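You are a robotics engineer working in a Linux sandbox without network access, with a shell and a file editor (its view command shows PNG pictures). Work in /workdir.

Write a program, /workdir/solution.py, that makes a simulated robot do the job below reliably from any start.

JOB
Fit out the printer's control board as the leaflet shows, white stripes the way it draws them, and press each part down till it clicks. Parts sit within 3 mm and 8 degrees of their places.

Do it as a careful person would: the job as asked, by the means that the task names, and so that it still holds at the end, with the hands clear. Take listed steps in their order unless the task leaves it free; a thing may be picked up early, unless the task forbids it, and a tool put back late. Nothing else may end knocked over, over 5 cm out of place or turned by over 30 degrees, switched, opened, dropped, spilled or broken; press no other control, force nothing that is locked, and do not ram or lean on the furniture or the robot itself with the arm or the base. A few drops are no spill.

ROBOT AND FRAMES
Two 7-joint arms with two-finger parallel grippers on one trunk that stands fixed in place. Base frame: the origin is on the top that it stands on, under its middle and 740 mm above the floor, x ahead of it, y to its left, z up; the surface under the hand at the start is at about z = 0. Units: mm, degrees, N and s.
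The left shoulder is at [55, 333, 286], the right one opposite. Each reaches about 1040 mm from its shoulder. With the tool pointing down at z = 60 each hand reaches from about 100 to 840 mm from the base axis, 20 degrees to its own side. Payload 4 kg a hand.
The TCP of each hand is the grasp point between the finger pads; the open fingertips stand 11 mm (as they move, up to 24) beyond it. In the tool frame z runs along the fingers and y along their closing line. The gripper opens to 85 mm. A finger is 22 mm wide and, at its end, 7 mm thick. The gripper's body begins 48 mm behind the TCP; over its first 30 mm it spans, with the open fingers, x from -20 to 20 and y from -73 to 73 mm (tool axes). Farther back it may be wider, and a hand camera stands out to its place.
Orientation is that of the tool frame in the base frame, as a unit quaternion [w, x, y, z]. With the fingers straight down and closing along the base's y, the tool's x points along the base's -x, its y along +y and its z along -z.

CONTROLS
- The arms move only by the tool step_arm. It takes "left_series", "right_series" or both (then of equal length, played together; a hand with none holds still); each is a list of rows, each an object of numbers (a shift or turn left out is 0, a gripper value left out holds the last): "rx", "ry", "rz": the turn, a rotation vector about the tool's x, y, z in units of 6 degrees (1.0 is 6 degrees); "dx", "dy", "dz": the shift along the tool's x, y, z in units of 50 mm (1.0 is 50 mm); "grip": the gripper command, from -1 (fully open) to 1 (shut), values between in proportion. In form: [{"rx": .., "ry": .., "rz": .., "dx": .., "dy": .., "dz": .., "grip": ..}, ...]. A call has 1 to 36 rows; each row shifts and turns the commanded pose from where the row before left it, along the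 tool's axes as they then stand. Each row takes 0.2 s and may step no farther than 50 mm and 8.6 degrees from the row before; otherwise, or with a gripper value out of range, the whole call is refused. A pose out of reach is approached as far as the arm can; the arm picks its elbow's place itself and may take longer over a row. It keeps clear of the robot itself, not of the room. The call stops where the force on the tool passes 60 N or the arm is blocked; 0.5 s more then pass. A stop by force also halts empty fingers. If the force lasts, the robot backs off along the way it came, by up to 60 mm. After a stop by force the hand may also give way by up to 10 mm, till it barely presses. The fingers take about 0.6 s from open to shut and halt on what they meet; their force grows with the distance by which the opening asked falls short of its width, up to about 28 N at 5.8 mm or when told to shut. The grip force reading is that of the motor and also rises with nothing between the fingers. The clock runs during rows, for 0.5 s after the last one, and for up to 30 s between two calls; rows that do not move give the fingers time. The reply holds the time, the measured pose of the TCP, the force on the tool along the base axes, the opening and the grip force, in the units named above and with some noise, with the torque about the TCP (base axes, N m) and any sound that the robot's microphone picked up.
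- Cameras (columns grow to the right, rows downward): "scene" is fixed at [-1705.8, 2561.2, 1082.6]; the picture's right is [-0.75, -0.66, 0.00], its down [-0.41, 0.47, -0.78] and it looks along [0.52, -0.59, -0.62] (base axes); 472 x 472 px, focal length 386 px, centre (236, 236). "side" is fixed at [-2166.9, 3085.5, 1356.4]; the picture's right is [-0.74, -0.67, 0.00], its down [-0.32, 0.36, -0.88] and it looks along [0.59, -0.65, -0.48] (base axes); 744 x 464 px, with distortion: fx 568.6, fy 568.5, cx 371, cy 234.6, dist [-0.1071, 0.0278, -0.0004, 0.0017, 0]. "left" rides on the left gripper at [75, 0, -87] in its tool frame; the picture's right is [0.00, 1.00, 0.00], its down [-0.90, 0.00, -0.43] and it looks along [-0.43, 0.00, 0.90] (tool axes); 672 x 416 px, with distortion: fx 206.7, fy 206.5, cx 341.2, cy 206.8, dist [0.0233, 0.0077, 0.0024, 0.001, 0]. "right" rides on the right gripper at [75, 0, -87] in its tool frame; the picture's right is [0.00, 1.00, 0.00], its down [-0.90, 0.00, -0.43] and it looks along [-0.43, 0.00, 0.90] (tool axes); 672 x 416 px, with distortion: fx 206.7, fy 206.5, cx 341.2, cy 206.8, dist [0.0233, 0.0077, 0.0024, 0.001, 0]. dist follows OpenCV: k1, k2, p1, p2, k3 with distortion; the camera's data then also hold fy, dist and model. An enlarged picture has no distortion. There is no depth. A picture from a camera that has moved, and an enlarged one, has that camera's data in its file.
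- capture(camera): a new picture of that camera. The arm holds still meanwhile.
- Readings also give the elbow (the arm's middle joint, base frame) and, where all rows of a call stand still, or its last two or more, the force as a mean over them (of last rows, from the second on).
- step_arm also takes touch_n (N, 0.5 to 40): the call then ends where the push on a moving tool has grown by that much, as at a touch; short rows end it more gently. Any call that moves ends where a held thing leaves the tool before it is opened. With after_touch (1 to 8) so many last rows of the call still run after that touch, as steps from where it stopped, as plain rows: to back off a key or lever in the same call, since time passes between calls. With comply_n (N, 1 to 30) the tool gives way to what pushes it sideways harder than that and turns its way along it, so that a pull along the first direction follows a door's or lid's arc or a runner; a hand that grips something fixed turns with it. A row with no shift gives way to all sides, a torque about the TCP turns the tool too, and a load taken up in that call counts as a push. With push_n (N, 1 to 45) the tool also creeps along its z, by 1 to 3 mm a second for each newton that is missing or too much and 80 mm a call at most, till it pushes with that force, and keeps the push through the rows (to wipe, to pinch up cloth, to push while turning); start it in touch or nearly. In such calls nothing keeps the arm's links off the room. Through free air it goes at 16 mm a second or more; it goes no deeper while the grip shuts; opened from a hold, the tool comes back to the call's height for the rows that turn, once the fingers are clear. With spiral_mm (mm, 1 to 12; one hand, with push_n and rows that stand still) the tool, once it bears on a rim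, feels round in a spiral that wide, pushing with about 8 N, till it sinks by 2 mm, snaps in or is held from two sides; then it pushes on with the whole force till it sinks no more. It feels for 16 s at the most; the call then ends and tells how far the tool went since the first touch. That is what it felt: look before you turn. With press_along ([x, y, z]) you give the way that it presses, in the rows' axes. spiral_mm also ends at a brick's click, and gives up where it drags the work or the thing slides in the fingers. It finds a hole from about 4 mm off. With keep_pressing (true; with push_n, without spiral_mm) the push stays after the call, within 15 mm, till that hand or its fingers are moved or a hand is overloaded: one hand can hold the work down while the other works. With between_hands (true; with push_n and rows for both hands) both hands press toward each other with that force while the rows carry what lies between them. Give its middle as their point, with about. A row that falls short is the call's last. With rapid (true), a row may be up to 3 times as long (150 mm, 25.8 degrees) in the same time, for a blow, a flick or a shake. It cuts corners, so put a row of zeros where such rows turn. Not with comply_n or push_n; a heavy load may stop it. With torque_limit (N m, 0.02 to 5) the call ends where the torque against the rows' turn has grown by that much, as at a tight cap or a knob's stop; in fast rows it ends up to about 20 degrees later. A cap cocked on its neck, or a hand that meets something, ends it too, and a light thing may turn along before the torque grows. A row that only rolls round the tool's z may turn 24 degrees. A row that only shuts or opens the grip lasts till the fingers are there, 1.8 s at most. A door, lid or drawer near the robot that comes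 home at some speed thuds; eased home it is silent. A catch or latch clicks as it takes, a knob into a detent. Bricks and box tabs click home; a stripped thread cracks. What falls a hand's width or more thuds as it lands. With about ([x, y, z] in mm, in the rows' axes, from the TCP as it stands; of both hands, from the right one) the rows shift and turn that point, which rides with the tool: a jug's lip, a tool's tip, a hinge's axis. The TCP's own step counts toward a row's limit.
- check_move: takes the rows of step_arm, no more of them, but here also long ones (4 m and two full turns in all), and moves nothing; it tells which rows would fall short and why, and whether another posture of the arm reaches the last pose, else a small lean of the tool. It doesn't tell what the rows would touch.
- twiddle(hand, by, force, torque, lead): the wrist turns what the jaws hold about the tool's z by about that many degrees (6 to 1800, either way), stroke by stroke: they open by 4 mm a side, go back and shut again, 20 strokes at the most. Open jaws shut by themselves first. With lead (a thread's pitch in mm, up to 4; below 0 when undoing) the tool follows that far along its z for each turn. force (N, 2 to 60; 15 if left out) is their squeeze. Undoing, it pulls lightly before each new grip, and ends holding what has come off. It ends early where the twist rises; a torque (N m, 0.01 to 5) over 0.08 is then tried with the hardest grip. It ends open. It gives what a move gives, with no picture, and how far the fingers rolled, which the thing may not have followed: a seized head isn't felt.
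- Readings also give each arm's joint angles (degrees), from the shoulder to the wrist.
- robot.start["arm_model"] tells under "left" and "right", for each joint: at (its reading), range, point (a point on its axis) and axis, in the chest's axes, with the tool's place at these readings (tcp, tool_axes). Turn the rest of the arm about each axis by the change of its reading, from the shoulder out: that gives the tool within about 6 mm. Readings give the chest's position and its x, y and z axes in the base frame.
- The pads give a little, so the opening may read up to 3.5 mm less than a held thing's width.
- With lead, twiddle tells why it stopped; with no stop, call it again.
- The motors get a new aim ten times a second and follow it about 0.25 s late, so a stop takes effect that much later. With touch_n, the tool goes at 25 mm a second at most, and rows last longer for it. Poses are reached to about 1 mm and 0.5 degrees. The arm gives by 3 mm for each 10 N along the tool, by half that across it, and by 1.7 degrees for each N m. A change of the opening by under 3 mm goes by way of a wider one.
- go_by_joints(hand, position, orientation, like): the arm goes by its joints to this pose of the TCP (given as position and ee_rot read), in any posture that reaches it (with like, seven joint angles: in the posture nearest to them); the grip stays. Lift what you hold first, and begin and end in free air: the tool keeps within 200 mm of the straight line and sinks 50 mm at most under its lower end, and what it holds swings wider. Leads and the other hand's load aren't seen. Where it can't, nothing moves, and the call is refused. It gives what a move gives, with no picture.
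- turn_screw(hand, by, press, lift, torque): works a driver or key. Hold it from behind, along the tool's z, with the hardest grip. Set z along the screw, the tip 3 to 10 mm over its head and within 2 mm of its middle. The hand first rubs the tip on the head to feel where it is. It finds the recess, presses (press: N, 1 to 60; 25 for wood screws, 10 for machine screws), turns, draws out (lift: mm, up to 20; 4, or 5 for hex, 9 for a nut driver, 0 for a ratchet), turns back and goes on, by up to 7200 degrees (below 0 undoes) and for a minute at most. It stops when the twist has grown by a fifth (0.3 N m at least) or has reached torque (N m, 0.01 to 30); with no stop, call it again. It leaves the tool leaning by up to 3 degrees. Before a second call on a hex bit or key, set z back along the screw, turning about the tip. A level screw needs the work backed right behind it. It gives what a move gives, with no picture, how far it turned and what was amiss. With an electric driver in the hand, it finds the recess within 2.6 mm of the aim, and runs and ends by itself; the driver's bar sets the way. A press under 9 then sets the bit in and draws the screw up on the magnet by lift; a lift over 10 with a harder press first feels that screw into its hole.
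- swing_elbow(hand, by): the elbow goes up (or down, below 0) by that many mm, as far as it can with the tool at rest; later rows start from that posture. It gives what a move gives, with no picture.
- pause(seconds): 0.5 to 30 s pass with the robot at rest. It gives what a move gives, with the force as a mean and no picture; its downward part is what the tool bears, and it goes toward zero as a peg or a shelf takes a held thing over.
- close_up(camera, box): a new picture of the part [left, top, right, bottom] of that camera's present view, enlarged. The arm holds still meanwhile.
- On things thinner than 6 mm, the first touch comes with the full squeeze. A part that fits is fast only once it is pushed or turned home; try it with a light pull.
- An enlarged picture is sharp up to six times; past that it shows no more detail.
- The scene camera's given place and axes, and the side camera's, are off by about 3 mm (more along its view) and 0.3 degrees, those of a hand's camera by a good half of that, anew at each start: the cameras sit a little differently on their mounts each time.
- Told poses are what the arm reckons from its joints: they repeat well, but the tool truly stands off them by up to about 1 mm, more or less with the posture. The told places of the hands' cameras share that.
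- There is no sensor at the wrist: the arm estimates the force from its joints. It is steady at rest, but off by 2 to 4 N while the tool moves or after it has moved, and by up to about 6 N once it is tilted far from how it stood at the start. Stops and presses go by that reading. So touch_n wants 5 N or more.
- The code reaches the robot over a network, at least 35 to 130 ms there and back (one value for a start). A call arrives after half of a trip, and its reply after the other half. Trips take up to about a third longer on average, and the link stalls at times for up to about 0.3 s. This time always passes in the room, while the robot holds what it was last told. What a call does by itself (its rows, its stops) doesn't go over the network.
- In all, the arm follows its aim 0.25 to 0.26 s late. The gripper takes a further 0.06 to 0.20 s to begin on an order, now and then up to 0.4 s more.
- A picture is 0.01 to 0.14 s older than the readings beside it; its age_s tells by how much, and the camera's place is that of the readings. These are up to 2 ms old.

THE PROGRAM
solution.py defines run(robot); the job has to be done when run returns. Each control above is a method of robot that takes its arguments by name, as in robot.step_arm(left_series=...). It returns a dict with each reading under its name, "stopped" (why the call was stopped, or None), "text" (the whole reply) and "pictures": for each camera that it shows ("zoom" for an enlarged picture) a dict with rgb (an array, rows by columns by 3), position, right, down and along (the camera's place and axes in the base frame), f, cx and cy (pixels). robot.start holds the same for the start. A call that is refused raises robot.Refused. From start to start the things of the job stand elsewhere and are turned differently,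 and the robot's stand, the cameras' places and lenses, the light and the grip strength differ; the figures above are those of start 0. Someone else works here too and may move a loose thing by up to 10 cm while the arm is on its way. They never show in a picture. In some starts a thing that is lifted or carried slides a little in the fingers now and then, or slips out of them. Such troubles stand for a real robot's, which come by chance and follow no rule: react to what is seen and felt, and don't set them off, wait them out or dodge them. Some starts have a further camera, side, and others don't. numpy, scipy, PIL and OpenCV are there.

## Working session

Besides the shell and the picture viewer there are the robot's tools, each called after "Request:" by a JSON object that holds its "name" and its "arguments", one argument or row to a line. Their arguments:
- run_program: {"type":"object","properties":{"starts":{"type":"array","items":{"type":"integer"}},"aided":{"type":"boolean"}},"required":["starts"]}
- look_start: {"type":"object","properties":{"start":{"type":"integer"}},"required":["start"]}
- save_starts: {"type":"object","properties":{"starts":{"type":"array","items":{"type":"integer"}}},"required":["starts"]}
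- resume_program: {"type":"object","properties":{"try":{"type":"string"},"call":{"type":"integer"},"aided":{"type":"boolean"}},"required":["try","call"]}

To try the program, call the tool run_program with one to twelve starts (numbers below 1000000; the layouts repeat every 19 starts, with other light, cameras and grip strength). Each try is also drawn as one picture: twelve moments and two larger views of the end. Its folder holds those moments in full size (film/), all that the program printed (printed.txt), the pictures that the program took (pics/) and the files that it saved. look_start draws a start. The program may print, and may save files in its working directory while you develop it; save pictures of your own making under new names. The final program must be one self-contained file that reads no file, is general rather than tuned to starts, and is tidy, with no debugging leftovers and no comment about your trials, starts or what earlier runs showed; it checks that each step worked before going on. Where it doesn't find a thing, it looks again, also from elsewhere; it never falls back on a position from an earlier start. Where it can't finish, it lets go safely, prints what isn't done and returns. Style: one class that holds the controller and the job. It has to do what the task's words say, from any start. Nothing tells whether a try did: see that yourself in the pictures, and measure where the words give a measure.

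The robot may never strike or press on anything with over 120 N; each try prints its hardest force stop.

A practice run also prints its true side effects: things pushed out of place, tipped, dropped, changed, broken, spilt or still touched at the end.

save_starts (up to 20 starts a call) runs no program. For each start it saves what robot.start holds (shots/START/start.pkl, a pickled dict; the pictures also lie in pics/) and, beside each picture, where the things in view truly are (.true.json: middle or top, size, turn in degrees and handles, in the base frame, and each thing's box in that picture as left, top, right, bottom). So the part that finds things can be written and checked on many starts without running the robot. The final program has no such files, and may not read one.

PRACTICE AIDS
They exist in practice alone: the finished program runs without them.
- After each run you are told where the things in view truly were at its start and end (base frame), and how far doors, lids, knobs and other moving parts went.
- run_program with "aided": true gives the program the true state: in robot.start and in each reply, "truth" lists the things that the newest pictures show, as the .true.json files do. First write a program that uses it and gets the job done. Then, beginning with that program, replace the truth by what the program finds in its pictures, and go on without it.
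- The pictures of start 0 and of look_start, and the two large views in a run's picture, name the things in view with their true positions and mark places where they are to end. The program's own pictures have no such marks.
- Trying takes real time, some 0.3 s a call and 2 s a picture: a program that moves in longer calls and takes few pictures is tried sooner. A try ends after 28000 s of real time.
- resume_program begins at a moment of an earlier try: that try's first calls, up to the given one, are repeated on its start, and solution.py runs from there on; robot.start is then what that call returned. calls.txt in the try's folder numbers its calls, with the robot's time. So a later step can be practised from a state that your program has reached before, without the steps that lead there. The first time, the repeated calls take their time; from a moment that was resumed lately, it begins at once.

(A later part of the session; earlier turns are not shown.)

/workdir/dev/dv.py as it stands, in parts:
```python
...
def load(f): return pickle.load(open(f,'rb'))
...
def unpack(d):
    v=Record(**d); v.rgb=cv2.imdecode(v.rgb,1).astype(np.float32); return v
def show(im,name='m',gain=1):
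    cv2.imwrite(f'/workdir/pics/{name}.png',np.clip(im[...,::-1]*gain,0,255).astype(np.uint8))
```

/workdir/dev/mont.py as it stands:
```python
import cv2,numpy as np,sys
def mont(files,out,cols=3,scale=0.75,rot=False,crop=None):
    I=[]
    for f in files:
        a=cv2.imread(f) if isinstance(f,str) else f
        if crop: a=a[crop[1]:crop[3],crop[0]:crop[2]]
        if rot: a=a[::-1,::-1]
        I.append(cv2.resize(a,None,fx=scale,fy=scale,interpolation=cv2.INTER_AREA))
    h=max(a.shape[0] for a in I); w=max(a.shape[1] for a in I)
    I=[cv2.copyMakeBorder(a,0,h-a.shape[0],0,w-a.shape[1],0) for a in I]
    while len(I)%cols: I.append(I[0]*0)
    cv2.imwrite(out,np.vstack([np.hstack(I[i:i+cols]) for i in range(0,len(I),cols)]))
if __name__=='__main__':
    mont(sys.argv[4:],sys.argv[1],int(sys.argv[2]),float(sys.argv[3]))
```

```bash
cd /workdir && cat src/c_fit.py src/d_arm.py
```

```text
# ------------------------------------------------------------------ pictures
# A view holds a picture, its camera's pose (x right, y down, z along) and its lens.

def project(view, points):
    local = (np.asarray(points, float) - view.pose[:3, 3]) @ view.pose[:3, :3]
    depth = np.maximum(local[..., 2], 1.0)
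    x, y = local[..., 0] / depth, local[..., 1] / depth
    if view.dist is not None:
        k1, k2, p1, p2, k3 = view.dist
        r2 = np.minimum(x * x + y * y, 6.0)
        radial = 1 + r2 * (k1 + r2 * (k2 + r2 * k3))
        x, y = (x * radial + 2 * p1 * x * y + p2 * (r2 + 2 * x * x),
                y * radial + p1 * (r2 + 2 * y * y) + 2 * p2 * x * y)
    return np.stack([view.cx + view.fx * x, view.cy + view.fy * y], -1)


def rays_through(view, pixels):
    pixels = np.asarray(pixels, float)
    local = np.stack([(pixels[..., 0] - view.cx) / view.fx, (pixels[..., 1] - view.cy) / view.fy,
                      np.ones(pixels.shape[:-1])], -1)
    return unit(local @ view.pose[:3, :3].T)


def inside(view, pixels, margin=0.0):
    rows, columns = view.rgb.shape[:2]
    return ((pixels >= margin) & (pixels <= (columns - 1 - margin, rows - 1 - margin))).all(-1)


def sample(image, pixels):
    """Bilinear samples of an image at a two-dimensional array of pixel positions."""
    pixels = pixels.astype(np.float32)
    return cv2.remap(image, pixels[..., 0], pixels[..., 1], cv2.INTER_LINEAR, borderMode=cv2.BORDER_REPLICATE)


def hidden(view, points, occluders):
    """Which points lie behind one of the (model, pose) pairs."""
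    result = np.zeros(len(points), bool)
    for shape, frame in occluders:
        back = inverse(frame)
        eye = carry(back, view.pose[:3, 3])
        result |= cast(shape, eye, carry(back, points) - eye)[0] < 1
    return result


def visible_edges(view, shape, frame, occluders=()):
    """Points on the edges of a model that a view shows, with the face on either side of each."""
    eye = carry(inverse(frame), view.pose[:3, 3])
    pixel = np.linalg.norm(shape.middle - eye) / view.fx
    points, along, owner = [], [], []
    for index in np.flatnonzero(shape.radii >= 0):
        radius = shape.radii[index]
        low, high = shape.low[index] + radius, shape.high[index] - radius
        for axis in range(3):
            length = high[axis] - low[axis] - 5 * pixel
            if length <= 0:
                continue
            count = int(np.clip(length / (5 * pixel), 1, 30))
            steps = ((np.arange(count) + 0.5) / count - 0.5) * length + (low[axis] + high[axis]) / 2
            for corner in CORNERS[~CORNERS[:, axis]]:
                line = np.tile(np.where(corner, high, low), (count, 1))
                line[:, axis] = steps
                outward = np.where(corner, 1.0, -1.0)
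                outward[axis] = 0
                facing = (eye - line[count // 2]) * outward > 0
                if not facing.any():
                    continue
                if facing.sum() == 1:
                    tangent = np.cross(np.eye(3)[axis], eye - line[count // 2])
                    outward = tangent * np.sign(tangent @ outward)
                points.append(line + radius * unit(outward))
                along.append(np.tile(np.eye(3)[axis], (count, 1)))
                owner.append(np.full(count, index))
    points, along, owner = np.vstack(points), np.vstack(along), np.concatenate(owner)
    rays = points - eye
    reach = np.linalg.norm(rays, axis=1)
    across = np.cross(along, unit(rays))
    keep = (np.linalg.norm(across, axis=1) > 0.25) & inside(view, project(view, carry(frame, points)), 4)
    across = unit(across)
    slack = shape.radii[owner]
    distance, which, _ = cast(shape, eye, unit(rays))
    keep &= (distance > reach - 0.3) | (which == owner)
    sides = []
    for sign in (-1, 1):
        beside = points + sign * across * (0.7 * pixel + 0.6 * slack)[:, None]
        distance, which, face = cast(shape, eye, unit(beside - eye))
        sides.append(np.where(np.isfinite(distance), 6 * which + face, -1))
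        keep &= ~hidden(view, carry(frame, points + sign * across * 5 * pixel), occluders)
    paints = np.array(shape.paints + ('',))
    alike = paints[sides[0] // 6] == paints[sides[1] // 6]
    keep &= ~(alike & (sides[0] % 6 == sides[1] % 6))
    return Record(points=points[keep], across=across[keep], sides=np.array(sides).T[keep],
                  weight=np.where(alike, 0.3, 1.0)[keep], pixel=pixel)


def face_colours(view, shape, frame, occluders=()):
    """The median colour that the view has on each face of a model; NaN where none is seen."""
    outline = project(view, carry(frame, shape.corners))
    rows, columns = view.rgb.shape[:2]
    low = np.clip(outline.min(0), 0, (columns - 2, rows - 2))
    high = np.clip(outline.max(0), low + 1, (columns - 1, rows - 1))
    grid = np.stack(np.meshgrid(*np.linspace(low, high, 56).T), -1)
    rays = rays_through(view, grid).reshape(-1, 3)
    distance, which, face = cast(shape, carry(inverse(frame), view.pose[:3, 3]), rays @ frame[:3, :3])
    seen = np.isfinite(distance)
    seen[seen] = ~hidden(view, view.pose[:3, 3] + rays[seen] * distance[seen, None], occluders)
    colours = sample(view.rgb, grid).reshape(-1, 3)[seen]
    kinds = np.unique(shape.paints, return_inverse=True)[1]
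    groups = (6 * kinds[which] + face)[seen]
    table = np.full((6 * len(kinds) + 1, 3), np.nan)
    every = (6 * kinds[:, None] + np.arange(6)).ravel()
    for group in np.unique(groups):
        table[:-1][every == group] = np.median(colours[groups == group], 0)
    return table


def match_edges(view, shape, frame, reach, occluders=()):
    """For each visible edge point, the picture's edge within reach (mm) across it."""
    edges = visible_edges(view, shape, frame, occluders)
    if len(edges.points) < 4:
        return None
    start = project(view, carry(frame, edges.points))
    normal = unit(project(view, carry(frame, edges.points + 0.1 * edges.across)) - start)
    span = max(3, round(reach / edges.pixel))
    steps = np.arange(-span - 3, span + 4)
    line = start[:, None] + steps[:, None] * normal[:, None]
    tangent = (normal[:, ::-1] * (1, -1))[:, None]
    profile = sum(sample(view.rgb, line + k * tangent) for k in (-1.5, 0, 1.5)) / 3
    slope = ndimage.gaussian_filter1d(profile, 1.0, axis=1, order=1, mode='nearest')
    colours = face_colours(view, shape, frame, occluders)[edges.sides]
    colours = np.where(np.isnan(colours), profile[:, [0, -1]], colours)
    expected = unit(colours[:, 1] - colours[:, 0])
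    strength = np.maximum(np.einsum('nkc,nc->nk', slope, expected), 0)
    peak = (strength >= np.roll(strength, 1, 1)) & (strength > np.roll(strength, -1, 1)) & (abs(steps) <= span)
    best = (peak * np.sqrt(strength) * np.exp(-0.7 * (steps / span) ** 2)).argmax(1).clip(1, len(steps) - 2)
    each = np.arange(len(best))
    before, at, after = (strength[each, best + k] for k in (-1, 0, 1))
    offset = steps[best] + np.clip((before - after) / (2 * np.minimum(before - 2 * at + after, -1e-6)), -1, 1)
    edges.normal, edges.view = normal, view
    edges.target = (start * normal).sum(1) + offset
    edges.found = peak[each, best] * np.clip(at / 4.0, 0, 1)
    return edges


def edge_errors(edges, frame):
    return (project(edges.view, carry(frame, edges.points)) * edges.normal).sum(1) - edges.target


def refine(views, shape, frame, freedom=(30, 30, 30, 30, 30, 30), reaches=(1.5, 1.0, 0.6, 0.4), occluders=()):
    """Fits a model's pose to the edges in the views.

    freedom is how far the pose may be off: mm along and degrees about the base axes.
    Returns the pose and the share of the model's edges that the pictures bear out.
    """
    centre = carry(frame, shape.middle)

    def moved(step):
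        rotation = Rotation.from_rotvec(step[3:], degrees=True).as_matrix()
        return pose(centre + step[:3] - rotation @ centre, rotation) @ frame

    step, support, prior = np.zeros(6), 0.0, 1 / np.square(freedom)
    for reach in reaches:
        found = [match_edges(view, shape, moved(step), reach, occluders) for view in views]
        found = [edges for edges in found if edges is not None]
        if not found:
            return frame, 0.0

        def errors(step):
            return np.concatenate([edge_errors(edges, moved(step)) for edges in found])

        wanted = np.concatenate([edges.weight for edges in found])
        weight = wanted * np.concatenate([edges.found for edges in found])
        pixel = np.concatenate([np.full(len(edges.weight), edges.pixel) for edges in found])
        error = errors(step)
        jacobian = np.stack([(errors(step + 0.01 * d) - error) / 0.01 for d in np.eye(6)], 1)
        change = np.zeros(6)
        for scale in (0.6, 0.4, 0.3, 0.2, 0.2):
            spread = np.maximum(scale * reach / pixel, 0.6)
            trust = 0.15 * weight / (1 + ((error + jacobian @ change) / spread) ** 2)
            change = -np.linalg.solve(jacobian.T @ (trust[:, None] * jacobian) + np.diag(prior),
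                                      jacobian.T @ (trust * error) + prior * step)
        step += change
        support = weight @ (abs(errors(step)) < np.maximum(1.3, 0.25 / pixel)) / wanted.sum()
    return moved(step), float(support)


# ------------------------------------------------------------------ arms and collisions

DOWN = np.diag([-1.0, 1.0, -1.0])
SWIVELS = (0, -25, 25, -50, 50)
PAD_WIDTH, PAD_LENGTH = 22.0, 37.5


def fingertip(gap):
    """How far the fingertips stand beyond the TCP at an opening."""
    return 24.3 - 57.15 + math.sqrt(57.15 ** 2 - (gap / 2 - 5.5) ** 2)


def hand_model(gap):
    """The gripper with its camera and wrist, in the tool frame; paints tell pads from the rest."""
    tip, half = fingertip(gap), gap / 2
    boxes = [box('hand', 40, 88, -100, -48), box('hand', 76, 76, -150, -100), box('hand', 26, 32, -122, -84, x=-44),
             box('hand', 36, 28, -118, -83, x=80), box('hand', 30, 90, -165, -130, x=53), box('hand', 92, 92, -355, -150)]
    for side in (-1, 1):
        boxes += [box('pad', PAD_WIDTH, 7, tip - PAD_LENGTH, tip, y=side * (half + 3.5)),
                  box('pad', 16, 6.5, tip - PAD_LENGTH, tip - 6, y=side * (half + 10.25)),
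                  box('finger', 30, 32, tip - 56, tip - PAD_LENGTH, y=side * (half + 16)),
                  box('finger', 40, 56, tip - 102, tip - 56, y=side * (41 + gap / 12))]
    return model(boxes)


def joint_frames(points, axes, angles):
    """For rows of joint angles, the motion of each link from where it is with all joints at zero."""
    angles = np.atleast_2d(angles)
    frames, frame = [], np.eye(4)
    for point, axis, column in zip(points, axes, angles.T):
        step = np.tile(np.eye(4), (len(angles), 1, 1))
        step[:, :3, :3] = Rotation.from_rotvec(np.outer(column, axis), degrees=True).as_matrix()
        step[:, :3, 3] = point - step[:, :3, :3] @ point
        frame = frame @ step
        frames.append(frame)
    return frames


def read_arm(start, hand):
    """An arm's joints and tool in the base frame, with all joints at zero."""
    told = start['arm_model'][hand]
    chest = pose(start['chest position'], Rotation.from_matrix(np.transpose(start['chest axes'])).as_matrix())
    points, axes = carry(chest, told['point']), unit(told['axis']) @ chest[:3, :3].T
    frames = [frame[0] for frame in joint_frames(points, axes, -np.array(told['at']))]
    tool = chest @ pose(told['tcp'], Rotation.from_matrix(np.transpose(told['tool_axes'])).as_matrix())
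    arm = Record(points=np.array([carry(frame, point) for frame, point in zip(frames, points)]),
                 axes=np.array([frame[:3, :3] @ axis for frame, axis in zip(frames, axes)]),
                 tool=frames[-1] @ tool, limits=np.array(told['range'], float))
    arm.shoulder = np.append(arm.points[0, :2], arm.points[1, 2])
    arm.senses = np.sign(arm.axes[range(7), [2, 1, 2, 1, 2, 1, 2]])
    arm.bends = np.linspace(arm.limits[3, 1], arm.limits[3, 0], 144)
    arm.spans = {}
    for swivel in SWIVELS:
        angles = np.zeros((len(arm.bends), 4))
        angles[:, 2], angles[:, 3] = swivel, arm.bends
        arm.spans[swivel] = joint_frames(arm.points, arm.axes, angles)[3][:, :3] @ np.append(arm.points[5], 1) - arm.shoulder
    return arm


def arm_places(arm, angles):
    """Tool poses, elbows and wrists for rows of joint angles."""
    frames = joint_frames(arm.points, arm.axes, angles)
    return (frames[6] @ arm.tool, frames[2][:, :3] @ np.append(arm.points[3], 1),
            frames[4][:, :3] @ np.append(arm.points[5], 1))


def postures(arm, tools):
    """Elbow-up joint angles that reach each tool pose, and how awkward each is (inf: out of reach)."""
    tools = np.reshape(tools, (-1, 4, 4))
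    wrist = tools[:, :3] @ np.append(carry(inverse(arm.tool), arm.points[5]), 1) - arm.shoulder
    reach = np.linalg.norm(wrist, axis=1)
    results = []
    for swivel, spans in arm.spans.items():
        lengths = np.linalg.norm(spans, axis=1)
        x, y, z = (np.interp(reach, lengths, column) for column in spans.T)
        raised = np.arccos(np.clip(wrist[:, 2] / np.hypot(x, z), -1, 1))
        heading = np.arctan2(wrist[:, 1], wrist[:, 0]) - np.arctan2(y, np.hypot(x, z) * np.sin(raised))
        angles = np.zeros((len(tools), 7))
        angles[:, :2] = np.degrees([heading, raised - np.arctan2(x, z)]).T * arm.senses[:2]
        angles[:, 2], angles[:, 3] = swivel, np.interp(reach, lengths, arm.bends)
        forearm = joint_frames(arm.points, arm.axes, angles[:, :4])[3][:, :3, :3]
        rest = forearm.transpose(0, 2, 1) @ tools[:, :3, :3] @ arm.tool[:3, :3].T
        for sign in (1, -1):
            angles[:, 4:] = arm.senses[4:] * np.degrees([
                np.arctan2(sign * rest[:, 1, 2], sign * rest[:, 0, 2]), sign * np.arccos(np.clip(rest[:, 2, 2], -1, 1)),
                np.arctan2(sign * rest[:, 2, 1], -sign * rest[:, 2, 0])]).T
            results.append(angles.copy())
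    angles = np.stack(results, 1)
    spare = np.minimum(angles - arm.limits[:, 0], arm.limits[:, 1] - angles)
    awkward = (np.square(np.maximum(0, 1 - spare / (25, 25, 25, 14, 30, 20, 30))).sum(2) * 4
               + abs(angles[..., 2]) / 60 + np.square(angles[..., 4] / 130) + (angles[..., 5] < 0) * 0.5
               + 4 * np.square(np.maximum(0, 1 - abs(angles[..., 5]) / 30))
               + 4 * np.square(np.maximum(0, 1 - angles[..., 3] / 40)))
    awkward[(spare < 4).any(2) | (angles[..., 3] < 14)] = np.inf
    return angles, awkward


def solids(shape, frames, margins):
    """A model's boxes at each of some poses, as oriented boxes that want a margin round them."""
    frames = np.reshape(frames, (-1, 1, 4, 4))
    middles = np.column_stack([(shape.low + shape.high) / 2, np.ones(len(shape.low))])
    centres = (frames[..., :3, :] @ middles[..., None])[..., 0]
    count = centres.shape[:2]
    return (centres, np.broadcast_to(frames[..., :3, :3], (*count, 3, 3)),
            np.broadcast_to((shape.high - shape.low) / 2, (*count, 3)), np.broadcast_to(margins, count))


def rods(starts, ends, radius, margin):
    """Oriented boxes round the links from starts to ends."""
    along = unit(ends - starts)
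    side = unit(np.cross(along, (0.01, 0.02, 1.0)))
    halves = np.column_stack([np.full((len(along), 2), radius), np.linalg.norm(ends - starts, axis=1) / 2 + radius])
    return (((starts + ends) / 2)[:, None], np.stack([side, np.cross(along, side), along], -1)[:, None],
            halves[:, None], np.full((len(along), 1), margin))


def together(groups):
    return tuple(np.concatenate(arrays, 1) for arrays in zip(*groups))


def clearance(bodies, obstacles, enough=8.0):
    """For each set of bodies, the least room (up to enough) beyond the margins to the obstacles."""
    centres, axes, halves, margins = bodies
    far_centres, far_axes, far_halves, far_margins = (array[0] for array in obstacles)
    extent = (abs(axes) @ halves[..., None])[..., 0] + margins[..., None] + enough
    far_extent = (abs(far_axes) @ far_halves[..., None])[..., 0] + far_margins[:, None]
    near = np.ones((*margins.shape, len(far_margins)), bool)
    for k in range(3):
        near &= abs(centres[..., k, None] - far_centres[:, k]) < extent[..., k, None] + far_extent[:, k]
    row, body, other = np.nonzero(near)
    own = axes[row, body].transpose(0, 2, 1)
    turned, offset = own @ far_axes[other], (own @ (far_centres[other] - centres[row, body])[..., None])[..., 0]
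    theirs = turned.transpose(0, 2, 1)
    lines = np.concatenate([np.broadcast_to(np.eye(3), theirs.shape), theirs] + [np.cross(axis, theirs) for axis in np.eye(3)], 1)
    lengths = np.linalg.norm(lines, axis=2)
    gaps = (abs(lines @ offset[..., None]) - abs(lines) @ halves[row, body][..., None]
            - abs(lines @ turned) @ far_halves[other][..., None])[..., 0]
    gaps = np.where(lengths > 1e-3, gaps / np.maximum(lengths, 1e-3), -np.inf).max(1, initial=-np.inf)
    result = np.full(len(centres), enough)
    np.minimum.at(result, row, gaps - margins[row, body] - far_margins[other])
    return result
```

```bash
cd /workdir && cat src/m_motion.py dev/dv.py dev/t_survey.py dev/build.sh
```

```text
# ------------------------------------------------------------------ the controller and the job

HANDS = ('left', 'right')
OTHER = {'left': 'right', 'right': 'left'}
SIDE = {'left': 1, 'right': -1}
WIDE_OPEN = 85.0
HAND_MARGINS = {'pad': 0.0, 'finger': 2.0, 'hand': 6.0}


def fixture(boxes, margin, frame=None):
    return Record(shape=model(boxes), frame=pose() if frame is None else frame, margin=margin)


class BoardFitter:
    """Finds the parts, brings each into a hold that suits its place, and presses it home."""

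    def __init__(self, robot):
        self.robot = robot
        self.state = robot.start
        self.arms = {hand: read_arm(robot.start, hand) for hand in HANDS}
        self.aim = {hand: self.tool(hand) for hand in HANDS}
        self.lens = {hand: self.view_from(robot.start['pictures'][hand]) for hand in HANDS}
        self.mount = {hand: inverse(self.tool(hand)) @ self.lens[hand].pose for hand in HANDS}
        self.mount_error = {hand: pose() for hand in HANDS}
        self.held = {hand: None for hand in HANDS}
        self.random = np.random.default_rng(0)
        self.board = None
        self.parts = [Record(name=f'{colour} {name}', colour=colour, kind=KINDS[name], kind_name=name, step=step,
                             seat=pose(seat), frame=None, fitted=False)
                      for step, entries in enumerate(STEPS) for colour, name, seat in entries]
        self.fixtures = {
            'bench': fixture([box('', 3000, 3000, -50, 0)], 0.0),
            'columns': fixture([box('', 90, 90, 0, 335, *arm.shoulder[:2]) for arm in self.arms.values()], 10.0),
            'mast': fixture([box('', 110, 110, 0, 900, 0)], 10.0),
            'unseen': fixture([box('', 900, 3000, 0, 110, 550), box('', 500, 3000, 0, 280, 800)], 10.0)}

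    # -------------------------------------------------------------- readings

    def tool(self, hand):
        w, x, y, z = self.state[hand + '_ee_rot']
        return pose(self.state[hand + '_position'], Rotation.from_quat((x, y, z, w)).as_matrix())

    def joints(self, hand):
        return np.array(self.state[hand + '_joint angles'], float)

    def gap(self, hand):
        return self.state[hand + '_finger_gap']

    def force(self, hand):
        return np.array(self.state[hand + '_contact_force'], float)

    @staticmethod
    def view_from(picture):
        axes = Rotation.from_matrix(np.transpose([picture['right'], picture['down'], picture['along']])).as_matrix()
        return Record(rgb=np.asarray(picture['rgb'], np.float32), pose=pose(picture['position'], axes),
                      fx=picture['f'], fy=picture.get('fy', picture['f']),
                      cx=picture['cx'] - 0.5, cy=picture['cy'] - 0.5, dist=picture.get('dist'))

    def camera(self, hand, tool):
        """The whole view that a hand's camera has at a tool pose."""
        return Record(**{**vars(self.lens[hand]), 'pose': tool @ self.mount_error[hand] @ self.mount[hand]})

    def zoom(self, hand, window):
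        """An enlarged picture of a part of the camera's view."""
        reply = self.robot.close_up(camera=hand, box=[int(round(edge)) for edge in window])
        view = self.view_from(reply['pictures']['zoom'])
        view.tool = pose(self.state[hand + '_position'], view.pose[:3, :3] @ self.mount[hand][:3, :3].T)
        view.hand, view.gap = hand, self.gap(hand)
        view.pose = view.tool @ self.mount_error[hand] @ self.mount[hand]
        return view

    def look_at(self, hand, points):
        """The largest picture that holds all of these points."""
        camera = self.camera(hand, self.tool(hand))
        size = np.array(camera.rgb.shape[1::-1], float)
        pixels = project(camera, points)
        half = size / 2 * np.clip((np.ptp(pixels, axis=0) / size).max(), 1 / 6, 1)
        centre = np.clip((pixels.min(0) + pixels.max(0)) / 2, half, size - half)
        return self.zoom(hand, [*(centre - half), *(centre + half)])

    # -------------------------------------------------------------- keeping clear

    def arm_bodies(self, hand, angles, gap):
        tools, elbows, wrists = arm_places(self.arms[hand], angles)
        return together([self.hand_bodies(tools, gap), rods(elbows, wrists, 42, 10),
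                         rods(0.6 * self.arms[hand].shoulder + 0.4 * elbows, elbows, 45, 10)])

    @staticmethod
    def hand_bodies(tools, gap):
        shape = hand_model(gap)
        return solids(shape, tools, [HAND_MARGINS[paint] for paint in shape.paints])

    def obstacles(self, without=(), idle=None):
        """All that stands in the way, but for some parts; with idle, also that arm as it stands."""
        groups = [solids(thing.shape, thing.frame, thing.margin) for thing in self.fixtures.values()]
        if self.board is not None:
            groups.append(solids(BOARD, self.board, 0.3))
        for part in self.parts:
            if part.frame is not None and not any(part is other for other in without):
                groups.append(solids(part.kind.solid, part.frame, 0.5 if part.fitted else 1.5))
        if idle:
            *arm, margins = self.arm_bodies(idle, self.joints(idle), self.gap(idle))
            groups.append((*arm, margins + 25))
        return together(groups)

    def route_room(self, hand, route, obstacles):
        """The least room along a route of postures, allowing for tight spots at its two ends."""
        angles = np.vstack([np.linspace(a, b, 2 + int(abs(b - a) @ (1, 1, 0.7, 0.7, 0.4, 0.5, 0.2) / 1.5))
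                            for a, b in zip(route, route[1:])])
        bodies = self.arm_bodies(hand, angles, self.gap(hand))
        if self.held[hand]:
            part, hold = self.held[hand]
            bodies = together([bodies, solids(part.kind.solid, arm_places(self.arms[hand], angles)[0] @ hold, 2.0)])
        room = clearance(bodies, obstacles, 14.0)
        ramp = np.arange(len(room))
        wanted = np.minimum(12.0, np.minimum(room[0] - 1.5 + 0.7 * ramp, room[-1] - 1.5 + 0.7 * ramp[::-1]))
        return (room - wanted).min()

    def find_route(self, hand, goal):
        """Postures that lead clear of everything from the present one to goal, or None."""
        arm, start = self.arms[hand], self.joints(hand)
        obstacles = self.obstacles(idle=OTHER[hand])
        if self.route_room(hand, [start, goal], obstacles) >= 0:
            return [start, goal]

        def eased(angles, lift, pull):
            tool = arm_places(arm, angles)[0][0]
            inward = unit((arm.shoulder - tool[:3, 3]) * (1, 1, 0))
            options, awkward = postures(arm, shifted(tool, lift * Z + pull * inward))
            distance = np.where(np.isfinite(awkward[0]), abs(options[0] - angles).max(1), np.inf)
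            return options[0, distance.argmin()] if distance.min() < 70 else angles

        routes = []
        for lift, pull in itertools.product((30, 70, 140, 220, 320), (0, 70, 150, -70)):
            first, middle, last = (eased(angles, lift, pull) for angles in (start, (start + goal) / 2, goal))
            up, down = eased(start, lift, 0), eased(goal, lift, 0)
            routes += [[start, middle, goal], [start, first, goal], [start, last, goal], [start, first, last, goal],
                       [start, first, middle, last, goal], [start, up, middle, down, goal]]
        for _ in range(60):
            middle = (start + goal) / 2 + self.random.normal(size=7) * (25, 20, 10, 20, 30, 30, 60)
            middle = np.clip(middle, arm.limits[:, 0] + 10, arm.limits[:, 1] - 10)
            routes.append([start, eased(start, 80, 0), middle, eased(goal, 80, 0), goal])
        routes.sort(key=lambda route: abs(np.diff(route, axis=0)[:, :4]).sum() + 15 * len(route))
        return next((route for route in routes if self.route_room(hand, route, obstacles) >= 0), None)

    def hops(self, hand, start, goal):
        """Cuts a joint move into pieces over which the tool keeps near its straight line."""
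        places = arm_places(self.arms[hand], np.linspace(start, goal, 17))[0][:, :3, 3]
        stray = np.linalg.norm(places - np.linspace(places[0], places[-1], 17), axis=1).max()
        if stray < 120 and places[:, 2].min() > min(places[0, 2], places[-1, 2]) - 25:
            return [goal]
        return self.hops(hand, start, (start + goal) / 2) + self.hops(hand, (start + goal) / 2, goal)

    # -------------------------------------------------------------- moving

    def travel(self, hand, target):
        """Takes the tool through free air to a pose, in a good posture. Tells whether it got there."""
        arm = self.arms[hand]
        options, awkward = postures(arm, target)
        cost = awkward[0] + abs(options[0] - self.joints(hand)).max(1) / 120
        cost[clearance(self.arm_bodies(hand, options[0], self.gap(hand)), self.obstacles(idle=OTHER[hand])) < -1] = np.inf
        for choice in np.argsort(cost)[:min(3, np.isfinite(cost).sum())]:
            route = self.find_route(hand, options[0, choice])
            if route is None:
                continue
            stops = [stop for a, b in zip(route, route[1:]) if abs(b - a).max() > 1 for stop in self.hops(hand, a, b)]
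            tools = [arm_places(arm, stop)[0][0] for stop in stops[:-1]] + [target]
            try:
                return all(self.go(hand, tool, stop) for tool, stop in zip(tools, stops or [route[-1]]))
            except self.robot.Refused:
                continue
        return False

    def go(self, hand, target, like):
        x, y, z, w = Rotation.from_matrix(target[:3, :3]).as_quat().tolist()
        self.state = self.robot.go_by_joints(hand=hand, position=target[:3, 3].tolist(), orientation=[w, x, y, z],
                                             like=like.tolist())
        return self.arrived(hand, target)

    def arrived(self, hand, target):
        """Keeps track of the pose that the arm is aiming for, and tells whether the move ran through."""
        now = self.tool(hand)
        distance, turned = apart(target, now)
        if self.state['stopped'] or distance > 4 or turned > 2.5:
            self.aim[hand] = now
            return False
        rotation = Rotation.from_rotvec(0.4 * turn_between(target, now), degrees=True).as_matrix()
        self.aim[hand] = pose(0.6 * target[:3, 3] + 0.4 * now[:3, 3], rotation @ target[:3, :3])
        return True

    def slide(self, hand, target, pace=20.0, **stops):
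        """Moves the tool straight to a pose, pace mm a row. Tells whether it got there."""
        start = self.aim[hand]
        distance, turned = apart(start, target)
        count = max(1, math.ceil(distance / pace), math.ceil(turned / 6))
        spin = start[:3, :3].T @ turn_between(start, target) / count
        rows = []
        for k in range(count):
            axes = start[:3, :3] @ Rotation.from_rotvec(k * spin, degrees=True).as_matrix()
            shift = axes.T @ (target[:3, 3] - start[:3, 3]) / count
            rows.append(dict(zip(('dx', 'dy', 'dz', 'rx', 'ry', 'rz'), [*(shift / 50).tolist(), *(spin / 6).tolist()])))
        for first in range(0, count, 36):
            self.state = self.robot.step_arm(**{hand + '_series': rows[first:first + 36]}, **stops)
            if self.state['stopped']:
                break
        return self.arrived(hand, target)

    def set_gap(self, hand, gap):
        grip = float(np.clip(1 - 2 * gap / WIDE_OPEN, -1, 1))
        self.state = self.robot.step_arm(**{hand + '_series': [{'grip': grip}]})

    def park(self, hand):
        """Takes an arm out to its own side, where the other has the bench to itself."""
        place = self.arms[hand].shoulder * (1, 1, 0) + (40, SIDE[hand] * 380, 300)
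        if np.linalg.norm(self.tool(hand)[:3, 3] - place) < 30:
            return
        targets = [pose(place, turn(Z, yaw) @ DOWN) for yaw in range(0, 360, 30)]
        options, awkward = postures(self.arms[hand], targets)
        cost = (awkward + abs(options - self.joints(hand)).sum(2) / 100).min(1)
        if not any(self.travel(hand, targets[k]) for k in np.argsort(cost)[:3]):
            raise RuntimeError(f'the {hand} arm found no way out of the work')

import sys,pickle,glob,time; sys.path.insert(0,'/workdir/dev')
from mont import mont
for _f in sorted(glob.glob('/workdir/src/[a-z]_*.py')): exec(compile(open(_f).read(),_f,'exec'))
np.set_printoptions(precision=2,suppress=True,linewidth=170)
def load(f): return pickle.load(open(f,'rb'))
def mkview(p):
    R=Rotation.from_matrix(np.array([p['right'],p['down'],p['along']]).T).as_matrix()
    return Record(rgb=p['rgb'].astype(np.float32),pose=pose(p['position'],R),fx=p['f'],fy=p.get('fy',p['f']),cx=p['cx']-.5,cy=p['cy']-.5,dist=p.get('dist'))
def draw(view,items,occ=(),size=None,pad=25,gain=1.3):
    im=np.clip(view.rgb[:,:,::-1]*gain,0,255).astype(np.uint8); k=2
    im=cv2.resize(im,None,fx=k,fy=k,interpolation=cv2.INTER_CUBIC); Q=[]
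    for shape,frame in items:
        e=visible_edges(view,shape,frame,occ); q=(project(view,carry(frame,e.points))+.5)*k-.5
        Q.append((project(view,carry(frame,shape.corners))+.5)*k)
        for a in q: cv2.circle(im,(int(round(a[0])),int(round(a[1]))),1,(0,255,255),-1)
    if size:
        Q=np.vstack(Q); c=(Q.min(0)+Q.max(0))/2; h=(Q.max(0)-Q.min(0)).max()/2+pad; s=size/2/h
        im=cv2.warpAffine(cv2.GaussianBlur(im,(0,0),max(.3,.35/s)),np.array([[s,0,size/2-s*c[0]],[0,s,size/2-s*c[1]]]),(size,size),flags=cv2.INTER_LINEAR)
    return im
def unpack(d):
    v=Record(**d); v.rgb=cv2.imdecode(v.rgb,1).astype(np.float32); return v
def show(im,name='m',gain=1):
    cv2.imwrite(f'/workdir/pics/{name}.png',np.clip(im[...,::-1]*gain,0,255).astype(np.uint8))

def run(robot):
    import pickle,time
    cu=robot.close_up
    def cu2(**k):
        r=cu(**k)
        for t in r.get('truth',[]): T.setdefault(t['name'],t)
        return r
    robot.close_up=cu2
    f=BoardFitter(robot); out=[]; t0=time.time(); T={}
    def keep(v,tag):
        d=dict(vars(v)); d['rgb']=cv2.imencode('.png',v.rgb.astype(np.uint8))[1]; d['tag']=tag; out.append(d)
        for t in f.state.get('truth',[]): T.setdefault(t['name'],t)
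    for h in HANDS:
        t=f.tool(h); p=t[:3,3]; f.slide(h,pose((min(p[0],420),p[1],360),DOWN),40)
    f.park('right')
    for h,views in (('left',((700,-90),(400,-90),(380,90))),('right',((-420,90),(-100,90),(-60,-90)))):
        for i,(y,yaw) in enumerate(views):
            ok=f.travel(h,pose((390,y+np.sign(yaw)*75,430),turn(Z,yaw)@DOWN)); ok or print('FAIL',h,y,yaw)
            for x in (131,331):
                for r in (0,112): keep(f.zoom(h,[x,r,x+220,r+136]),'survey')
            if i==0:
                keep(f.zoom(h,[190,205,302,275]),'finger'); keep(f.zoom(h,[380,205,492,275]),'finger')
                f.set_gap(h,30); keep(f.zoom(h,[275,205,407,287]),'finger'); f.set_gap(h,85)
        if h=='left': f.park(h)
    lf=T.get('board leaflet')
    if lf:
        c=np.array(lf['centre']); ok=f.travel('right',pose((400,c[1],340),turn(Y,-15)@DOWN))
        for u,z,w in ((52,195,50),(-105,50,70)):
            m=np.array([c[0]-96+z*.51,c[1]+u,z]); keep(f.look_at('right',[m+(20,w,40),m-(20,w,40)]),'leaflet')
    pickle.dump(dict(views=out,truth=T,start=robot.start),open('survey.pkl','wb')); print('real',time.time()-t0)
#!/bin/bash
# build.sh [dev-tail]  -> solution.py
cd /workdir; cat src/[a-z]_*.py > solution.py; [ -n "$1" ] && cat dev/$1 >> solution.py; python3 -m py_compile solution.py
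```

```bash
cd /workdir && cat tab.txt | cut -c1-200 | head -120; cat dev/mont.py
```

```text
== 0 [205.2, 780.8, 295.2] [375.7, 28.3, 326.3] ['scene', 'right', 'left', 'side'] [-0.1, -0.1, 285.7]
   control board [348, 462, 21] [200, 144, 41] 57 0 
   purple motor driver [490, 369, 7] [19, 25, 14] 169 0 
   green motor driver [425, 868, 7] [19, 25, 14] 173 0 
   red motor driver [401, 651, 11] [19, 25, 14] 23 0 
   orange motor driver [213, 657, 7] [19, 25, 14] -109 0 
   processor module [347, 301, 7] [22, 42, 15] -136 0 
   bed relay [165, 103, 12] [19, 22, 24] -19 0 
   blue fuse [468, 314, 3] [5, 19, 19] 63 90 
   red fuse [296, 177, 7] [5, 19, 19] -142 90 
   green terminal plug [426, 311, 12] [16, 16, 23] 111 0 
   grey terminal plug [355, 168, 16] [16, 16, 23] -129 0 
   purple heat sink [507, 706, 7] [13, 13, 13] -12 0 
   green heat sink [175, 595, 7] [13, 13, 13] -137 0 
   red heat sink [245, 827, 7] [13, 13, 13] 139 0 
   orange heat sink [337, 846, 7] [13, 13, 13] -125 0 
   fan bridge [594, 814, 24] [162, 44, 47] 103 0 
== 1 [415.1, 197.3, 293.5] [429.6, -164.4, 292.2] ['scene', 'right', 'left', 'side'] [-0.0, -0.0, 285.7]
   control board [464, 18, 21] [200, 144, 41] -89 0 
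   red motor driver [325, 87, 7] [19, 25, 14] -67 0 
   orange motor driver [299, 137, 7] [19, 25, 14] 142 0 
   processor module [287, 11, 7] [22, 42, 15] -97 0 
   bed relay [571, -283, 12] [19, 22, 24] -172 0 
   red fuse [337, -9, 3] [5, 19, 19] 27 90 
   green terminal plug [244, -242, 8] [16, 16, 23] -11 90 
   grey terminal plug [244, -179, 8] [16, 16, 23] 85 90 
   purple heat sink [651, 267, 7] [13, 13, 13] 25 0 
   green heat sink [233, 239, 7] [13, 13, 13] -146 0 
   red heat sink [271, 93, 7] [13, 13, 13] -22 0 
   orange heat sink [333, 453, 7] [13, 13, 13] -30 0 
   fan bridge [573, 422, 24] [162, 44, 47] -127 0 
   right module tray [391, -184, 7] [160, 230, 14] -93 0 
   left module tray [368, 300, 7] [160, 230, 14] -90 0 
   board leaflet [632, 21, 133] [420, 193, 265] -89 0 
== 2 [398.5, 500.5, 285.4] [371.6, 59.7, 328.0] ['scene', 'right', 'left', 'side'] [0.2, 0.0, 285.9]
   control board [364, 113, 21] [200, 144, 41] -91 0 
   purple motor driver [231, 193, 7] [19, 25, 14] -109 0 
   green motor driver [608, 453, 7] [19, 25, 14] -36 0 
   red motor driver [561, 439, 7] [19, 25, 14] 47 0 
   orange motor driver [244, 321, 14] [19, 25, 14] 176 22 
   processor module [86, -48, 7] [22, 42, 15] 145 0 
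   bed relay [214, 62, 12] [19, 22, 24] 38 0 
   blue fuse [255, 8, 3] [5, 19, 19] 164 90 
   red fuse [150, 49, 3] [5, 19, 19] -75 90 
   green terminal plug [87, -112, 12] [16, 16, 23] -125 0 
   grey terminal plug [178, 141, 12] [16, 16, 23] -1 0 
   green heat sink [305, 504, 7] [13, 13, 13] 142 0 
   red heat sink [285, 253, 7] [13, 13, 13] -139 0 
   fan bridge [438, 460, 24] [162, 44, 47] -90 0 
   board leaflet [532, 111, 133] [420, 193, 265] -91 0 
   left module tray [271, 388, 7] [160, 230, 14] -95 0 
== 3 [428.0, 166.8, 300.6] [474.5, -265.2, 296.5] ['scene', 'right', 'left', 'side'] [-0.1, -0.0, 286.0]
   control board [189, -31, 21] [200, 144, 41] 93 0 
   purple motor driver [327, 59, 7] [19, 25, 14] -173 0 
   green motor driver [388, 205, 11] [19, 25, 14] 123 180 
   red motor driver [253, 302, 11] [19, 25, 14] -143 180 
   orange motor driver [429, -52, 7] [19, 25, 14] -151 0 
   processor module [359, -178, 15] [22, 42, 15] 175 12 
   bed relay [306, -372, 12] [19, 22, 24] -15 0 
   red fuse [211, -181, 9] [5, 19, 19] 177 107 
   green terminal plug [393, -305, 16] [16, 16, 23] -41 0 
   grey terminal plug [211, -290, 12] [16, 16, 23] 131 90 
   purple heat sink [331, 361, 7] [13, 13, 13] 121 0 
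   green heat sink [418, 66, 7] [13, 13, 13] -71 0 
   red heat sink [399, 297, 11] [13, 13, 13] -174 0 
   orange heat sink [268, 430, 7] [13, 13, 13] -151 0 
   fan bridge [314, 118, 24] [162, 44, 47] -4 0 
   board leaflet [579, -12, 133] [420, 193, 265] -89 0 
== 4 [432.8, 615.3, 277.2] [373.5, 44.9, 347.6] ['scene', 'right', 'left', 'side'] [0.0, 0.1, 285.9]
   control board [417, 102, 21] [200, 144, 41] -90 0 
   purple motor driver [281, 15, 7] [19, 25, 14] -78 0 
   green motor driver [273, 197, 7] [19, 25, 14] -129 0 
   orange motor driver [399, 331, 11] [19, 25, 14] -142 0 
   processor module [215, 147, 7] [22, 42, 15] 129 0 
   bed relay [219, 63, 12] [19, 22, 24] 90 0 
   blue fuse [402, -203, 11] [5, 19, 19] 1 61 
   red fuse [352, -71, 7] [5, 19, 19] -89 90 
   green terminal plug [305, 55, 12] [16, 16, 23] -29 0 
   grey terminal plug [293, -272, 12] [16, 16, 23] 89 0 
   purple heat sink [289, 477, 7] [13, 13, 13] 21 0 
   green heat sink [223, 286, 11] [13, 13, 13] -101 0 
   red heat sink [191, 257, 7] [13, 13, 13] -29 0 
   orange heat sink [153, 344, 7] [13, 13, 13] 162 0 
   fan bridge [554, 422, 24] [162, 44, 47] 51 0 
   board leaflet [586, 102, 133] [420, 193, 265] -90 0 
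== 5 [513.4, 360.4, 267.2] [437.8, -140.5, 309.3] ['scene', 'right', 'left', 'side'] [0.1, 0.2, 285.8]
   control board [458, -50, 21] [200, 144, 41] -90 0 
   purple motor driver [429, 375, 7] [19, 25, 14] 68 0 
   green motor driver [387, 150, 11] [19, 25, 14] 81 0 
   red motor driver [362, 328, 7] [19, 25, 14] -115 180 
   orange motor driver [327, 56, 7] [19, 25, 14] 26 0 
   processor module [423, -384, 15] [22, 42, 15] 160 12 
   bed relay [174, -158, 12] [19, 22, 24] 72 0 
   blue fuse [334, -165, 3] [5, 19, 19] -120 90 
   green terminal plug [438, -186, 12] [16, 16, 23] -54 0 
   grey terminal plug [225, -176, 12] [16, 16, 23] -156 0 
   purple heat sink [304, 96, 7] [13, 13, 13] -155 0 
   green heat sink [417, 194, 11] [13, 13, 13] 155 0 
   red heat sink [282, -89, 7] [13, 13, 13] -106 0 
   orange heat sink [303, -18, 7] [13, 13, 13] 7 0 
   fan bridge [556, 316, 24] [162, 44, 47] -63 0 
   board leaflet [626, -50, 133] [420, 193, 265] -90 0 
== 6 [451.2, 435.4, 345.9] [375.4, -14.9, 331.3] ['scene', 'right', 'left', 'side'] [0.1, 0.2, 285.8]
   control board [339, 82, 21] [200, 144, 41] -17 0 
   purple motor driver [294, 277, 11] [19, 25, 14] -2 0 
   green motor driver [437, 354, 15] [19, 25, 14] 103 35 
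   red motor driver [563, 471, 7] [19, 25, 14] 76 0 
   orange motor driver [359, 291, 11] [19, 25, 14] 89 0 
   processor module [283, -291, 7] [22, 42, 15] -119 0 
   bed relay [229, -170, 16] [19, 22, 24] -157 0 
   blue fuse [439, -47, 3] [5, 19, 19] 20 90 
   green terminal plug [154, 107, 12] [16, 16, 23] -134 0 
   purple heat sink [183, 160, 7] [13, 13, 13] 132 0 
   green heat sink [179, 208, 7] [13, 13, 13] 164 0 
   red heat sink [169, 10, 7] [13, 13, 13] 18 0 
   orange heat sink [309, 207, 7] [13, 13, 13] -45 0 
   fan bridge [576, 396, 24] [162, 44, 47] 179 0 
   board leaflet [576, 100, 133] [420, 193, 265] -90 0 
   right module tray [328, -143, 7] [160, 230, 14] -89 0 
== 7 [426.4, 172.2, 311.8] [505.2, -203.2, 281.0] ['scene', 'right', 'left', 'side'] [0.1, 0.1, 285.7]
import cv2,numpy as np,sys
def mont(files,out,cols=3,scale=0.75,rot=False,crop=None):
    I=[]
    for f in files:
        a=cv2.imread(f) if isinstance(f,str) else f
        if crop: a=a[crop[1]:crop[3],crop[0]:crop[2]]
        if rot: a=a[::-1,::-1]
        I.append(cv2.resize(a,None,fx=scale,fy=scale,interpolation=cv2.INTER_AREA))
    h=max(a.shape[0] for a in I); w=max(a.shape[1] for a in I)
    I=[cv2.copyMakeBorder(a,0,h-a.shape[0],0,w-a.shape[1],0) for a in I]
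    while len(I)%cols: I.append(I[0]*0)
    cv2.imwrite(out,np.vstack([np.hstack(I[i:i+cols]) for i in range(0,len(I),cols)]))
if __name__=='__main__':
    mont(sys.argv[4:],sys.argv[1],int(sys.argv[2]),float(sys.argv[3]))
```

```bash
cd /workdir && cat > /tmp/a.py <<'E'
exec(open('/workdir/dev/dv.py').read())
fs=sorted(glob.glob('runs/01[01]_start*/survey.pkl'))
d=load(fs[0]); 
for k,v in d['truth'].items(): print(v)
ims=[]
for f in fs:
    d=load(f); L=[unpack(v) for v in d['views'] if v['tag']=='leaflet']
    if L: ims.append(cv2.resize(L[0].rgb,(448,277),interpolation=cv2.INTER_AREA))
print(len(ims))
while len(ims)%4: ims.append(ims[0]*0)
show(np.vstack([np.hstack(ims[i:i+4]) for i in range(0,len(ims),4)]))
E
python3 /tmp/a.py | cut -c1-420
```

```text
{'name': 'control board', 'centre': [348.0, 462.0, 21.0], 'size': [200.0, 144.0, 41.0], 'yaw': 57.0, 'tilt': 0, 'foot_top_z': [0.0, 41.0]}
{'name': 'purple motor driver', 'centre': [490.0, 369.0, 7.0], 'size': [19.0, 25.0, 14.0], 'yaw': 169.0, 'tilt': 0, 'foot_top_z': [0.0, 14.0]}
{'name': 'red motor driver', 'centre': [401.0, 651.0, 11.0], 'size': [19.0, 25.0, 14.0], 'yaw': 23.0, 'tilt': 0, 'foot_top_z': [4.0, 18.0]}
{'name': 'orange motor driver', 'centre': [213.0, 657.0, 7.0], 'size': [19.0, 25.0, 14.0], 'yaw': -109.0, 'tilt': 0, 'foot_top_z': [0.0, 14.0]}
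{'name': 'processor module', 'centre': [347.0, 301.0, 7.0], 'size': [22.0, 42.0, 15.0], 'yaw': -136.0, 'tilt': 0, 'foot_top_z': [0.0, 15.0]}
{'name': 'bed relay', 'centre': [165.0, 103.0, 12.0], 'size': [19.0, 22.0, 24.0], 'yaw': -19.0, 'tilt': 0, 'foot_top_z': [0.0, 24.0]}
{'name': 'blue fuse', 'centre': [468.0, 314.0, 3.0], 'size': [5.0, 19.0, 19.0], 'yaw': 63.0, 'tilt': 90, 'foot_top_z': [0.0, 5.0]}
{'name': 'red fuse', 'centre': [296.0, 177.0, 7.0], 'size': [5.0, 19.0, 19.0], 'yaw': -142.0, 'tilt': 90, 'foot_top_z': [4.0, 9.0]}
{'name': 'green terminal plug', 'centre': [426.0, 311.0, 12.0], 'size': [16.0, 16.0, 23.0], 'yaw': 111.0, 'tilt': 0, 'foot_top_z': [0.0, 23.0]}
{'name': 'grey terminal plug', 'centre': [355.0, 168.0, 16.0], 'size': [16.0, 16.0, 23.0], 'yaw': -129.0, 'tilt': 0, 'foot_top_z': [4.0, 27.0]}
{'name': 'purple heat sink', 'centre': [507.0, 706.0, 7.0], 'size': [13.0, 13.0, 13.0], 'yaw': -12.0, 'tilt': 0, 'foot_top_z': [0.0, 13.0]}
{'name': 'green heat sink', 'centre': [175.0, 595.0, 7.0], 'size': [13.0, 13.0, 13.0], 'yaw': -137.0, 'tilt': 0, 'foot_top_z': [0.0, 13.0]}
{'name': 'red heat sink', 'centre': [245.0, 827.0, 7.0], 'size': [13.0, 13.0, 13.0], 'yaw': 139.0, 'tilt': 0, 'foot_top_z': [0.0, 13.0]}
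{'name': 'orange heat sink', 'centre': [337.0, 846.0, 7.0], 'size': [13.0, 13.0, 13.0], 'yaw': -125.0, 'tilt': 0, 'foot_top_z': [0.0, 13.0]}
{'name': 'fan bridge', 'centre': [594.0, 814.0, 24.0], 'size': [162.0, 44.0, 47.0], 'yaw': 103.0, 'tilt': 0, 'foot_top_z': [0.0, 47.0]}
{'name': 'blue plug', 'centre': [363.0, -552.0, 8.0], 'size': [17.0, 15.0, 48.0], 'yaw': 180.0, 'tilt': 90, 'foot_top_z': [0.0, 15.0]}
{'name': 'green motor driver', 'centre': [425.0, 868.0, 7.0], 'size': [19.0, 25.0, 14.0], 'yaw': 173.0, 'tilt': 0, 'foot_top_z': [0.0, 14.0]}
{'name': 'board leaflet', 'centre': [626.0, 450.0, 133.0], 'size': [420.0, 193.0, 265.0], 'yaw': -90.0, 'tilt': 0, 'foot_top_z': [0.0, 265.0]}
{'name': 'wiring chart', 'centre': [642.0, -290.0, 174.0], 'size': [420.0, 122.0, 347.0], 'yaw': -90.0, 'tilt': 0, 'foot_top_z': [0.0, 347.0]}
{'name': 'left module tray', 'centre': [368.0, 700.0, 7.0], 'size': [160.0, 230.0, 14.0], 'yaw': -90.0, 'tilt': 0, 'foot_top_z': [0.0, 14.0]}
13
```

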